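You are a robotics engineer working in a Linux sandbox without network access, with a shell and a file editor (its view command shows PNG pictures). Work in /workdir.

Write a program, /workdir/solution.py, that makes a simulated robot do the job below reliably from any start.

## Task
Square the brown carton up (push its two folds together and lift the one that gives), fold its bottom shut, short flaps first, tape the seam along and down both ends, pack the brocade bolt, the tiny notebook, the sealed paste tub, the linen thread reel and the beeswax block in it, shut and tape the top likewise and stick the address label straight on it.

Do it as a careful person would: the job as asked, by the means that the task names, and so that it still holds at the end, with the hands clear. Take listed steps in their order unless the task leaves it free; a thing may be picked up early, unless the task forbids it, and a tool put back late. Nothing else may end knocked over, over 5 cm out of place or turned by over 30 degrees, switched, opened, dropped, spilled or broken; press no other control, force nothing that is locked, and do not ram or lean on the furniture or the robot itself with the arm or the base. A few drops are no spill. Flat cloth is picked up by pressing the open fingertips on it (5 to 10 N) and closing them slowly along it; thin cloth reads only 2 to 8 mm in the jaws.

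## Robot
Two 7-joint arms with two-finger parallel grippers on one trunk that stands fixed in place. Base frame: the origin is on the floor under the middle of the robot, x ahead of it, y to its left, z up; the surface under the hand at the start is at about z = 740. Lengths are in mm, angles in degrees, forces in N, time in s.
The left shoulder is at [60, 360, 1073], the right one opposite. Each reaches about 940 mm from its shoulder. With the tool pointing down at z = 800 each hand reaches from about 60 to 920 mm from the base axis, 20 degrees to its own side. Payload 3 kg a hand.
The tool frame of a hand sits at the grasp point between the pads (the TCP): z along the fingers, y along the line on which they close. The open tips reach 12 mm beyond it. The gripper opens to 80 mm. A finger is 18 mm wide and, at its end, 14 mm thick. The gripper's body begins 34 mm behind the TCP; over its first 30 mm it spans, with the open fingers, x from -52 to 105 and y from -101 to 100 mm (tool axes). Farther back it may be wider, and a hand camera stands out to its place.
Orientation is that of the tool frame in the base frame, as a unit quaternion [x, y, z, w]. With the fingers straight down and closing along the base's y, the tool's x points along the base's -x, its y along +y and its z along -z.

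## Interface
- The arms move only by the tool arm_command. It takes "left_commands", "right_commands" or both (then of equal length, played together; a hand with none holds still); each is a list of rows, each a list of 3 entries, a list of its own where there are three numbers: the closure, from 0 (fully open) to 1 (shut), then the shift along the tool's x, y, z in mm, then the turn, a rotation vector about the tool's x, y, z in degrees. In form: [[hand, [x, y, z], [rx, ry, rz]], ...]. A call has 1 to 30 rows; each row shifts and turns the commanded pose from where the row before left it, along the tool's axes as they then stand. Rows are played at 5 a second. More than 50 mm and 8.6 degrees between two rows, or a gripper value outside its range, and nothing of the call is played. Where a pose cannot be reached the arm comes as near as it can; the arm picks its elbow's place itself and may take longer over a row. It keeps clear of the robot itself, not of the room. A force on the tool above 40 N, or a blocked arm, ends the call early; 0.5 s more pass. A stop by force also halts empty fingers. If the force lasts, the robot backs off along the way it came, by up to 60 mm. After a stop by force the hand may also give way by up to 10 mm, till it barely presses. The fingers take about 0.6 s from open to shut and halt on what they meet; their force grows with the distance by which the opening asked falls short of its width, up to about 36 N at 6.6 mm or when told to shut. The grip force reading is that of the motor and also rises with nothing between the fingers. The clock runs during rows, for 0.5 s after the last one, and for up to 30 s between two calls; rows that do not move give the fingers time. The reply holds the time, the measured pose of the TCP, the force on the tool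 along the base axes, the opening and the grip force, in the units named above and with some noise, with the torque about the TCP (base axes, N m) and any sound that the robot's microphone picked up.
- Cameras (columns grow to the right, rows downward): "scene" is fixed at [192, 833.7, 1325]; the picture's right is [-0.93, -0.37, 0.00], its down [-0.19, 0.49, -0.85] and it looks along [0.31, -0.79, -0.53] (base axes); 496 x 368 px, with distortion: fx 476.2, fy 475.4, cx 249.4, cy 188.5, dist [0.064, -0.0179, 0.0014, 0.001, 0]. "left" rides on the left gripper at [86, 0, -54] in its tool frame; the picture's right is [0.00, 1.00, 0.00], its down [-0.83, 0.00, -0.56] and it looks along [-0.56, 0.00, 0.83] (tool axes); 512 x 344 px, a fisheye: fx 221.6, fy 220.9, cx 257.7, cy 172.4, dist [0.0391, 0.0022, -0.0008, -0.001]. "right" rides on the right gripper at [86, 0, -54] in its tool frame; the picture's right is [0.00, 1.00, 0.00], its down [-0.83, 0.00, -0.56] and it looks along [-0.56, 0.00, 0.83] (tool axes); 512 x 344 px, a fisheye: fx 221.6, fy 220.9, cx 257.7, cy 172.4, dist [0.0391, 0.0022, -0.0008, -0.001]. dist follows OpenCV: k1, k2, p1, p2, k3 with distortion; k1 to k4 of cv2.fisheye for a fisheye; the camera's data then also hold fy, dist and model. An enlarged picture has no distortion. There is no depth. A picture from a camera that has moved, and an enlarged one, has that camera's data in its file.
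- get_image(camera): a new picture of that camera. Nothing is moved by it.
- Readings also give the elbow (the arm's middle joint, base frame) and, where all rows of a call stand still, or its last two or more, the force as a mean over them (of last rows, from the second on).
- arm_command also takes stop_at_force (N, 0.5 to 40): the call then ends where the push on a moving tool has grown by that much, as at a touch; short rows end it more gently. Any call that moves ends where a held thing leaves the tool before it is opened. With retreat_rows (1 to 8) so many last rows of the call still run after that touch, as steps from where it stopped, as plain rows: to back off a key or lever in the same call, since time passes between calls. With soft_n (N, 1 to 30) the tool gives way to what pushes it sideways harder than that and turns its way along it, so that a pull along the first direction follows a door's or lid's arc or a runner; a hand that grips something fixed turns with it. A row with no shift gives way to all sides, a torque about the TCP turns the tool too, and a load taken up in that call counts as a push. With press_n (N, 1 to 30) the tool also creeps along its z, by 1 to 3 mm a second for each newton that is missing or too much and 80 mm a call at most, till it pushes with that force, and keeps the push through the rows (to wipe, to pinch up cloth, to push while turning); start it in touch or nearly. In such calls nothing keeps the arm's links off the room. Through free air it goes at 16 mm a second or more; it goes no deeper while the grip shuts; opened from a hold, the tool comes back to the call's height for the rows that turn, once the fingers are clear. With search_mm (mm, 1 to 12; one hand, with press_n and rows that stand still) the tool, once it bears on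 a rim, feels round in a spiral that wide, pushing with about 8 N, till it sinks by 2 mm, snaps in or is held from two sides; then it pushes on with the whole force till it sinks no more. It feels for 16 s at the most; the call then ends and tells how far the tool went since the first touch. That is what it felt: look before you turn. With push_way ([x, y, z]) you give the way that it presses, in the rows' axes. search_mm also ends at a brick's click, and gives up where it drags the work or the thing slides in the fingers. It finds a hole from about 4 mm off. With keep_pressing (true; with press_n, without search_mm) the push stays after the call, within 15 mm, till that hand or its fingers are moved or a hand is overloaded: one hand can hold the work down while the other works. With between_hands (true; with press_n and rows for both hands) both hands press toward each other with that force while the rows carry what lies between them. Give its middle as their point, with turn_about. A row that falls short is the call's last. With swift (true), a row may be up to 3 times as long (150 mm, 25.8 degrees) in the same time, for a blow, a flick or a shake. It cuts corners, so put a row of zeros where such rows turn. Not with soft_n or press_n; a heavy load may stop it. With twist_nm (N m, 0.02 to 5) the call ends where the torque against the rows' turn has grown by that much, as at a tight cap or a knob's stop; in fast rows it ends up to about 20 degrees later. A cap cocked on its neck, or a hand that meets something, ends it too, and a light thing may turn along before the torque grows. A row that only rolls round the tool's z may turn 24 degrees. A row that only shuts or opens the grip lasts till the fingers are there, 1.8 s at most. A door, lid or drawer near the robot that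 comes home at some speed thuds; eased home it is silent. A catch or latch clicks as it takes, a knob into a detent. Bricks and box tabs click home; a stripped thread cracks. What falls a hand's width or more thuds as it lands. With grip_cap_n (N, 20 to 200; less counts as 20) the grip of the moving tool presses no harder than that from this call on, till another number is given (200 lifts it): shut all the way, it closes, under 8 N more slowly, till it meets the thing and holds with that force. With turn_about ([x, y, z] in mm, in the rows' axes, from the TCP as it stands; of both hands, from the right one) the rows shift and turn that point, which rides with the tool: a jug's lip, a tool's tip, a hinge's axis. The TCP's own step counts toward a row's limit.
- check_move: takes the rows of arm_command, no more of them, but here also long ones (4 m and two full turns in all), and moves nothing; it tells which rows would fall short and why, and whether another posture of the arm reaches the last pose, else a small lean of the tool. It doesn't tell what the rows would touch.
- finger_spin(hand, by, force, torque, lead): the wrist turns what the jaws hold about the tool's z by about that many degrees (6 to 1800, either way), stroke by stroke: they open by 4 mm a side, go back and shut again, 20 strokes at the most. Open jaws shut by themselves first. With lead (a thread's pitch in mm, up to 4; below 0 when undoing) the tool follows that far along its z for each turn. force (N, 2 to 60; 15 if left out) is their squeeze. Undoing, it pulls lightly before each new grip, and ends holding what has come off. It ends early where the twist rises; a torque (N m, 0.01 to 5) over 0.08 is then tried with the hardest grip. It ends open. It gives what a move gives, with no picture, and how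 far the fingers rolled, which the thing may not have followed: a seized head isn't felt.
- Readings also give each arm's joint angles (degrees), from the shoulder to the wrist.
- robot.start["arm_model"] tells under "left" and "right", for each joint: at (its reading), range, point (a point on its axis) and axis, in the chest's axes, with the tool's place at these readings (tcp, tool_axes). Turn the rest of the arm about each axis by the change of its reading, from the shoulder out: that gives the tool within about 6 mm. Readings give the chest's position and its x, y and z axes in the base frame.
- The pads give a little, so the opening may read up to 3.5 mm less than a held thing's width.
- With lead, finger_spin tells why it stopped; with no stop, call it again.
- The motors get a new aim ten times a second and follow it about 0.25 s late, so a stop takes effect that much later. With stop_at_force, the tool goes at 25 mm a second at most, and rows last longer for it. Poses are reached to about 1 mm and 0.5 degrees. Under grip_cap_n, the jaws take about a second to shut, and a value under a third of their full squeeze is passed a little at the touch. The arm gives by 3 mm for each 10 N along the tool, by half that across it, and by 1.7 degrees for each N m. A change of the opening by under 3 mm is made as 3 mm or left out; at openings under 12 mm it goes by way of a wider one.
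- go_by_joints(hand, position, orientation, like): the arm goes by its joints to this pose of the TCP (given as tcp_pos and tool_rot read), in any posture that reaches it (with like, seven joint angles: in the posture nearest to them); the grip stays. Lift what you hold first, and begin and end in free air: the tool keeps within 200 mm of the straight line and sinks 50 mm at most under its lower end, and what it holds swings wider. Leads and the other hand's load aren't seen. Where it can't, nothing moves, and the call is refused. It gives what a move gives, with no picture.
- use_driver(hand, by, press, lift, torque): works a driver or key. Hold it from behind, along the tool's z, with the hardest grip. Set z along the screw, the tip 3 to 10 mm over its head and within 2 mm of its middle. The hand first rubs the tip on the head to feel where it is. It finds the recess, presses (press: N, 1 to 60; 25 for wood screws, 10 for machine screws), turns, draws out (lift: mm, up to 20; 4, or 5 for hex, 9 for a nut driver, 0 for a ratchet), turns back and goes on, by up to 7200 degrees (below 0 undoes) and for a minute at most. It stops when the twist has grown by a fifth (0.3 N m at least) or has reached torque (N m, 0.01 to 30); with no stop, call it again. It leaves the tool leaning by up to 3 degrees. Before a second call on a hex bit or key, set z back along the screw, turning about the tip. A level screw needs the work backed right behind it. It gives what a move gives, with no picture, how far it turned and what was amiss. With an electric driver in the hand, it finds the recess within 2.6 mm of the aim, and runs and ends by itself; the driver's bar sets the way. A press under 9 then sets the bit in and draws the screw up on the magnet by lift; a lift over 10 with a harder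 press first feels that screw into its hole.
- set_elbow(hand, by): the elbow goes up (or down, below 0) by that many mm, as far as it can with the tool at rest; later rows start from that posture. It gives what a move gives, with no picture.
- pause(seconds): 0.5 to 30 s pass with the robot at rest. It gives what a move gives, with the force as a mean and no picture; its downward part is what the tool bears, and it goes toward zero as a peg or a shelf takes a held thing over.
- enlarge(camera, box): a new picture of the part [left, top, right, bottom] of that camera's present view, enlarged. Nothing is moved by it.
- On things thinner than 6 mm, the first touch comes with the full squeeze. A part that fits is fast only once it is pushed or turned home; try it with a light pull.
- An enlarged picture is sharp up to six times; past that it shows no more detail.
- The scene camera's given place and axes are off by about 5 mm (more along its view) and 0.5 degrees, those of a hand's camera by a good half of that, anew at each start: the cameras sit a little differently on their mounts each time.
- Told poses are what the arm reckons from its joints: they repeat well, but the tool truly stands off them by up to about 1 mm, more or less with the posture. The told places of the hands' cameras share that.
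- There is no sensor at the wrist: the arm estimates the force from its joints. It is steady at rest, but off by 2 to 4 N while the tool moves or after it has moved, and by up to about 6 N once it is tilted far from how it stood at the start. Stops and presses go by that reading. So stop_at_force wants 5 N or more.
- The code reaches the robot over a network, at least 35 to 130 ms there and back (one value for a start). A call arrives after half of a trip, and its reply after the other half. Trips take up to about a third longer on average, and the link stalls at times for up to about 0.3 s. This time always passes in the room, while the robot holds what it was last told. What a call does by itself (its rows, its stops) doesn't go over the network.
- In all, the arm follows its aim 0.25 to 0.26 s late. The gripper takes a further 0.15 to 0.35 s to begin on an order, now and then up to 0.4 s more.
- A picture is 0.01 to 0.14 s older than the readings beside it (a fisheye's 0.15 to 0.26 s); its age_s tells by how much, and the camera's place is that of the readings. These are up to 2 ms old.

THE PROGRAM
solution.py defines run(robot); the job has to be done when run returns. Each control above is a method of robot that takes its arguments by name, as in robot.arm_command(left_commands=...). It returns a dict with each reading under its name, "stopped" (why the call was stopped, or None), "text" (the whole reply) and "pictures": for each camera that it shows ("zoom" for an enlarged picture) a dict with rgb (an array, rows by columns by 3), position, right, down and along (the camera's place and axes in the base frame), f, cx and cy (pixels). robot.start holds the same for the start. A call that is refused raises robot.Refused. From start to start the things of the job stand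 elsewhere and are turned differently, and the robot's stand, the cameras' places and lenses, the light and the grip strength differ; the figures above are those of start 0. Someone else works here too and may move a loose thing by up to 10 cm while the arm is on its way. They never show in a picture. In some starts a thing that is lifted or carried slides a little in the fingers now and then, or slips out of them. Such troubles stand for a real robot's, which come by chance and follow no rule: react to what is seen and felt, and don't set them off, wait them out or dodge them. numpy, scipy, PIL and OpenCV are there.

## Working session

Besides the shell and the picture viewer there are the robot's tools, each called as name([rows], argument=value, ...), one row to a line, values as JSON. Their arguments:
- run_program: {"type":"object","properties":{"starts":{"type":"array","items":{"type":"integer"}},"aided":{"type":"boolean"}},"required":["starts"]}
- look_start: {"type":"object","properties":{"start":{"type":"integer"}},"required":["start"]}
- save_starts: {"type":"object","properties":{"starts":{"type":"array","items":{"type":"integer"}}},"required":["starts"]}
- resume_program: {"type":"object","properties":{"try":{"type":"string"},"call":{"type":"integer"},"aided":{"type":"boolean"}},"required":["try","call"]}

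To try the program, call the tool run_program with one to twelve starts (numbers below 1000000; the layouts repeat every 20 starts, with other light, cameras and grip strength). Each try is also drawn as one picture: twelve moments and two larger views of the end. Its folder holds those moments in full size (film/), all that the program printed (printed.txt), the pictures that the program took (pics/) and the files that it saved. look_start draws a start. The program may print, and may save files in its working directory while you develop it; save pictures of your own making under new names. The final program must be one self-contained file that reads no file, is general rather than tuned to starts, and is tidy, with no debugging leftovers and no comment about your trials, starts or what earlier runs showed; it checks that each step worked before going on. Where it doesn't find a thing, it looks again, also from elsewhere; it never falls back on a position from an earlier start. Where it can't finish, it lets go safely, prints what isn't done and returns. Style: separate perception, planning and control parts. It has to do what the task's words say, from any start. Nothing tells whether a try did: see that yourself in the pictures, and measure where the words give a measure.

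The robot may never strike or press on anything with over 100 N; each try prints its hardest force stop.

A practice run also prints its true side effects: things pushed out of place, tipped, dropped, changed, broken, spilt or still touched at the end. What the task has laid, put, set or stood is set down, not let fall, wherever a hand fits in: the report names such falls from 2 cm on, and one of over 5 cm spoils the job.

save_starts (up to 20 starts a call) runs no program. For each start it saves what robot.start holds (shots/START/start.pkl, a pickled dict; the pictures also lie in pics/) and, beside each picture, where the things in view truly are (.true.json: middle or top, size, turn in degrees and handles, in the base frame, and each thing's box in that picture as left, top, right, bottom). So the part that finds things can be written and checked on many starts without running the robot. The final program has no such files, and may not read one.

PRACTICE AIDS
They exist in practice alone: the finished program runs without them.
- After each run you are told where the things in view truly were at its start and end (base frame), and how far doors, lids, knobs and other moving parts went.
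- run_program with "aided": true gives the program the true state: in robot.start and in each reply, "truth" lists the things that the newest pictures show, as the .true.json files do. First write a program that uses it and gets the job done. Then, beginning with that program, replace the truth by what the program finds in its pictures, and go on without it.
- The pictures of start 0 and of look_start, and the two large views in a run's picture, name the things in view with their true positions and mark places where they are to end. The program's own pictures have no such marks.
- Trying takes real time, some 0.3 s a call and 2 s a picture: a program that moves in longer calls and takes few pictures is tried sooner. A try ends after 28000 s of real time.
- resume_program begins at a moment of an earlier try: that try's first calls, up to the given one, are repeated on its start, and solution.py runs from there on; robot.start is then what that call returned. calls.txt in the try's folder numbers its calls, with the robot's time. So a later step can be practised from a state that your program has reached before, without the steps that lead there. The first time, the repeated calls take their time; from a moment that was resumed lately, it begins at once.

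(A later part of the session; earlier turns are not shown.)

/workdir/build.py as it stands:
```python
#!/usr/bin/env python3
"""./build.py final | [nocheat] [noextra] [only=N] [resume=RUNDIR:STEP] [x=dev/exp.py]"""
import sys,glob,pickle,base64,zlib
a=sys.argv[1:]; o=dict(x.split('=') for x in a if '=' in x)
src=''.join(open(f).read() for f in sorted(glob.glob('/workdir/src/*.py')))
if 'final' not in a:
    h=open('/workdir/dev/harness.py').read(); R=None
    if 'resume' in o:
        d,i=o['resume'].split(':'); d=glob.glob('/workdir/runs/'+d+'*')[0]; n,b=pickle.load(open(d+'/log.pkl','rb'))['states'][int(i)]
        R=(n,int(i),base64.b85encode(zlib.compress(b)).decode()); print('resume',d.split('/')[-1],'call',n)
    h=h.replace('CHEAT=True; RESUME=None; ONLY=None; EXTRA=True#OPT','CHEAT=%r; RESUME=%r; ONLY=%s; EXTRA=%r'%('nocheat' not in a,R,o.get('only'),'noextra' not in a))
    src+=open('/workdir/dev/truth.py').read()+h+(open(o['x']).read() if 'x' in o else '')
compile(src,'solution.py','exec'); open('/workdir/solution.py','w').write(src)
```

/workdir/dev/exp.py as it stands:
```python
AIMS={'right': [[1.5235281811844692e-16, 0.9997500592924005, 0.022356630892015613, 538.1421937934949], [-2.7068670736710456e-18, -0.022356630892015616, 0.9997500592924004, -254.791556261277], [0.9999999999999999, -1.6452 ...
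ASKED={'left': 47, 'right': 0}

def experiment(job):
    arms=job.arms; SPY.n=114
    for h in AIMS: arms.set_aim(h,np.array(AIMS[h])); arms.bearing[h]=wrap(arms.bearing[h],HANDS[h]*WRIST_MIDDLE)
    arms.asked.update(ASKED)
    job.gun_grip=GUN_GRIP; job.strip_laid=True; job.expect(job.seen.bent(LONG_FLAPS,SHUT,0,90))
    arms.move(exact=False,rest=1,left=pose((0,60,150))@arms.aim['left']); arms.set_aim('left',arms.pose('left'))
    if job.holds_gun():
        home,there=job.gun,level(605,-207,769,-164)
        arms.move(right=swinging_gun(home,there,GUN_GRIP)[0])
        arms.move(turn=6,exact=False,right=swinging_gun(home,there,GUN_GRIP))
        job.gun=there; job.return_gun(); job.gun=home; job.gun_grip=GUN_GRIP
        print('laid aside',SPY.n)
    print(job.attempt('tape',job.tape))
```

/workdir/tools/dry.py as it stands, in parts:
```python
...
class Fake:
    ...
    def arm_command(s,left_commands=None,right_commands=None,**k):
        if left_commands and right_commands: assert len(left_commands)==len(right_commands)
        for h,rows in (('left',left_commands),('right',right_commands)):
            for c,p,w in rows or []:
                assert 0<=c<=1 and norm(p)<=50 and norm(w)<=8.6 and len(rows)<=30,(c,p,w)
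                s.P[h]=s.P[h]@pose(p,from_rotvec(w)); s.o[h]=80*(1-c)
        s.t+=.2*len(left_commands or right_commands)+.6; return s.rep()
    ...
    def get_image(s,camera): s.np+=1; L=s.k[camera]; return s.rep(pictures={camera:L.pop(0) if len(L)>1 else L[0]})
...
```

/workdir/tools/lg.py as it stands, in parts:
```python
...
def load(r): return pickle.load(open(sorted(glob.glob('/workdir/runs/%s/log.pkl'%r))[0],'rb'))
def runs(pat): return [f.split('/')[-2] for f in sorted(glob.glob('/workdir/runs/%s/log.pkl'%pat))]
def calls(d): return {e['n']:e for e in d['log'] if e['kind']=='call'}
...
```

```bash
cd /workdir; cat > solution.py <<'EOF'
def run(robot):
    def p(r): print(r["right_tcp_pos"], r["right_force"], r["right_torque"][1], r["right_opening"])
    p(robot.start)
    r=robot.get_image(camera="scene"); print([(t["centre"],t["tilt"]) for t in r["truth"] if t["name"]=="red tape gun"])
    robot.get_image(camera="right"); robot.enlarge(camera="scene", box=[150,60,350,260])
    for i in range(7):
        p(robot.arm_command(right_commands=[[1,[-2,0,0],[0,0,0]],[1,[0,0,0],[0,0,0]]]))
    robot.get_image(camera="right"); robot.enlarge(camera="scene", box=[150,60,350,260])
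EOF
python3 - <<'EOF'
exec(open('/workdir/tools/lg.py').read())
for r in runs('078_*')+runs('081_*')+runs('083_*'):
    d=load(r); c=calls(d); o=r[4:]
    for n in sorted(c):
        e=c[n]
        if e['name']=='arm_command' and any('rip' in h for h in e['heard']) and not any('rip' in h for k in range(n-9,n) if k in c for h in c[k].get('heard',[])):
            o+='\n   g%.0f'%e['r']['right_grasp_force']
            for k in range(n+1,n+6):
                if 'right' not in c[k].get('aim',{}): break
                q=c[k]['r']; o+=' | dz%.1f F%.0f M%.2f o%.1f'%(q['right_tcp_pos'][2]-c[k]['aim']['right'][2,3],q['right_force'][2]-c[n+1]['r']['right_force'][2],q['right_torque'][1],q['right_opening'])
    print(o)
EOF
```

```text
start232
   g30 | dz-0.1 F0 M-0.15 o21.9 | dz3.6 F8 M-0.09 o21.9 | dz3.5 F9 M-0.20 o21.9
   g29 | dz-0.4 F0 M-0.06 o21.9 | dz4.8 F13 M0.02 o21.9 | dz4.7 F11 M-0.19 o21.9
start237
   g29 | dz0.1 F0 M0.30 o22.1 | dz4.8 F9 M0.41 o22.1 | dz5.0 F10 M0.39 o22.1
   g30 | dz0.6 F0 M0.21 o22.1 | dz4.7 F9 M0.40 o22.1 | dz4.8 F10 M0.37 o22.1
start238
   g44 | dz-0.3 F0 M0.25 o22.1 | dz3.5 F8 M0.39 o22.1 | dz3.4 F7 M0.33 o22.1
   g44 | dz-0.3 F0 M0.35 o22.1 | dz2.9 F9 M0.41 o22.1 | dz2.9 F9 M0.44 o22.1
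start239
   g29 | dz0.1 F0 M0.24 o21.9 | dz4.8 F9 M0.43 o21.9 | dz5.1 F9 M0.40 o21.9
   g29 | dz-0.6 F0 M0.18 o21.9 | dz5.2 F12 M0.40 o21.9 | dz5.4 F11 M0.27 o21.9
start240
   g20 | dz0.5 F0 M-0.23 o22.1 | dz7.2 F14 M0.14 o22.1 | dz7.4 F16 M0.02 o22.1
   g20 | dz0.2 F0 M-0.19 o22.1 | dz7.6 F18 M-0.02 o22.1 | dz7.5 F16 M-0.05 o22.1
start242
   g26 | dz1.5 F0 M0.25 o22.0 | dz7.8 F13 M0.37 o22.0 | dz7.8 F14 M0.41 o22.0
   g26 | dz0.3 F0 M0.21 o22.0 | dz7.7 F13 M0.60 o22.0 | dz7.7 F14 M0.44 o22.0
start246
   g20 | dz-0.2 F0 M0.06 o22.1 | dz6.7 F14 M0.25 o22.1 | dz6.7 F14 M0.23 o22.1
   g20 | dz0.0 F0 M0.13 o22.1 | dz7.8 F17 M0.24 o22.1 | dz7.8 F16 M0.40 o22.1
start256
   g21 | dz-0.1 F0 M-0.25 o22.0 | dz6.8 F14 M0.10 o22.0 | dz6.9 F14 M0.32 o22.0
   g22 | dz-0.2 F0 M0.00 o22.0 | dz8.1 F14 M0.26 o22.0 | dz8.1 F16 M0.04 o22.0
start309
   g26 | dz0.7 F0 M-0.01 o22.0 | dz6.1 F12 M0.27 o22.0 | dz6.3 F10 M0.22 o22.0
   g27 | dz0.2 F0 M-0.05 o22.0 | dz5.9 F12 M0.22 o22.0 | dz6.3 F11 M0.16 o22.0
start325
   g37 | dz0.2 F0 M0.29 o22.0 | dz3.5 F7 M0.31 o22.0 | dz3.7 F7 M0.19 o22.0
   g37 | dz0.1 F0 M0.22 o22.0 | dz3.6 F8 M0.33 o22.0 | dz3.8 F9 M0.32 o22.0
start329
   g26 | dz0.2 F0 M0.09 o22.1 | dz6.7 F12 M0.29 o22.1 | dz6.9 F10 M0.22 o22.1
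   g26 | dz0.3 F0 M0.04 o22.1 | dz6.8 F11 M0.21 o22.1 | dz6.7 F8 M0.31 o22.1
start349
   g22 | dz-0.5 F0 M0.15 o22.1 | dz8.4 F16 M0.39 o22.1 | dz8.4 F18 M0.30 o22.1
   g22 | dz0.1 F0 M0.14 o22.1 | dz9.0 F17 M0.54 o22.1 | dz9.0 F16 M0.51 o22.1
start401
   g32 | dz-0.4 F0 M0.19 o22.1 | dz3.9 F7 M0.48 o22.1 | dz3.9 F8 M0.38 o22.1
```

resume_program(try="082_start401", call=98, aided=true)

```text
start 401: the program ran to its end; ended at 278 s after 12 calls; force stops 0; side effects: kit gun is still touched; kit carton back bottom is still touched; kit carton front bottom is still touched; picture: runs/086_start401/film.png
truly, at the start (base frame, mm): brown carton middle [636.0, 66.0, 742.0], turned -69.0 degrees; brocade bolt middle [642.0, 475.0, 758.0], turned 0.0 degrees; brown carton inside top [595.0, 50.0, 818.0], turned -69.0 degrees; tiny notebook middle [739.0, 516.0, 755.0], turned -6.0 degrees; sealed paste tub middle [734.0, 411.0, 765.0], turned -2.0 degrees; linen thread reel middle [735.0, 306.0, 765.0], turned -2.0 degrees; beeswax block middle [641.0, 334.0, 756.0], turned 6.0 degrees; address label middle [620.0, -453.0, 821.0], turned -90.0 degrees; brown carton back bottom flap middle [608.0, -106.0, 751.0], turned to 0.0 degrees (shut 90.0, open 0.0); brown carton front bottom flap middle [553.0, 33.0, 742.0], turned to 0.0 degrees (shut 90.0, open 0.0); brown carton left bottom flap middle [544.0, 68.0, 748.0], turned to 0.0 degrees (shut 90.0, open 0.0); brown carton right bottom flap middle [624.0, -138.0, 744.0], turned to -0.0 degrees (shut 90.0, open 0.0); brown carton back wall middle [690.0, -74.0, 751.0], turned to 178.0 degrees (shut 90.0, open 0.0); brown carton left wall middle [624.0, 98.0, 748.0], turned to 2.0 degrees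 (shut 90.0, open 0.0); goods board middle [684.0, 408.0, 743.0], turned -2.0 degrees; red tape gun middle [631.0, -299.0, 775.0], turned 0.0 degrees
truly, at the end (base frame, mm): brown carton middle [533.0, -45.0, 866.0], turned -3.0 degrees; brocade bolt middle [642.0, 475.0, 758.0], turned 0.0 degrees; brown carton inside top [537.0, 31.0, 911.0], turned -3.0 degrees; tiny notebook middle [739.0, 516.0, 755.0], turned -6.0 degrees; sealed paste tub middle [734.0, 411.0, 765.0], turned -2.0 degrees; linen thread reel middle [735.0, 306.0, 765.0], turned -2.0 degrees; beeswax block middle [641.0, 334.0, 756.0], turned 6.0 degrees; address label middle [620.0, -453.0, 821.0], turned -90.0 degrees; brown carton left bottom flap middle [467.0, 34.0, 912.0], turned to 91.4 degrees (shut 90.0, open 0.0); red tape gun middle [695.0, 21.0, 1072.0], turned -132.0 degrees; brown carton left wall middle [429.0, 38.0, 866.0], turned to 87.4 degrees (shut 90.0, open 0.0); brown carton front bottom flap middle [535.0, -7.0, 917.0], turned to 90.3 degrees (shut 90.0, open 0.0); brown carton back bottom flap middle [546.0, 70.0, 917.0], turned to 90.4 degrees (shut 90.0, open 0.0); brown carton back wall middle [548.0, 108.0, 866.0], turned to 92.6 degrees (shut 90.0, open 0.0); brown carton right bottom flap middle [614.0, 28.0, 912.0], turned to 92.0 degrees (shut 90.0, open 0.0); brown carton left top flap middle [429.0, 38.0, 782.0], turned to 0.0 degrees (shut 90.0, open 0.0)
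truly, parts that move: brown carton back bottom flap turns from 90 (shut) to 0 (open) degrees: 0 at the start, 0 to 90.4 on the way, 90.4 at the end; brown carton front bottom flap turns from 90 (shut) to 0 (open) degrees: 0 at the start, 0 to 90.3 on the way, 90.3 at the end; brown carton left bottom flap turns from 90 (shut) to 0 (open) degrees: 0 at the start, 0 to 91.5 on the way, 91.4 at the end; brown carton right bottom flap turns from 90 (shut) to 0 (open) degrees: -0 at the start, -0 to 92 on the way, 92 at the end; brown carton back wall turns from 90 (shut) to 0 (open) degrees: 178 at the start, 92.6 to 178 on the way, 92.6 at the end; brown carton left wall turns from 90 (shut) to 0 (open) degrees: 2 at the start, 2 to 87.4 on the way, 87.4 at the end; brown carton left top flap turns from 90 (shut) to 0 (open) degrees: 0 at the start, 0 to 0 on the way, 0 at the end
[677.1, 23.0, 1110.5] [-3.7, -0.1, -7.6] 0.2 22.1
[([695.0, 21.0, 1078.0], 90)]
[677.6, 23.4, 1109.1] [-3.2, 0.4, -8.0] 0.11 22.1
[677.4, 23.3, 1107.5] [-3.0, 1.0, -8.0] 0.23 22.1
[677.3, 23.2, 1106.2] [-3.1, 1.0, -7.3] 0.23 22.1
[677.3, 22.8, 1104.7] [-3.1, 0.8, -1.8] 0.27 22.1
[677.3, 23.2, 1104.7] [-2.7, -0.1, 2.7] 0.35 22.1
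[677.3, 22.8, 1104.7] [-2.5, -0.1, 6.1] 0.42 22.1
[677.8, 22.9, 1104.6] [-2.8, -0.3, 9.9] 0.57 22.1
```

```bash
cd /workdir; ./build.py nocheat noextra
```

```text
(no output)
```

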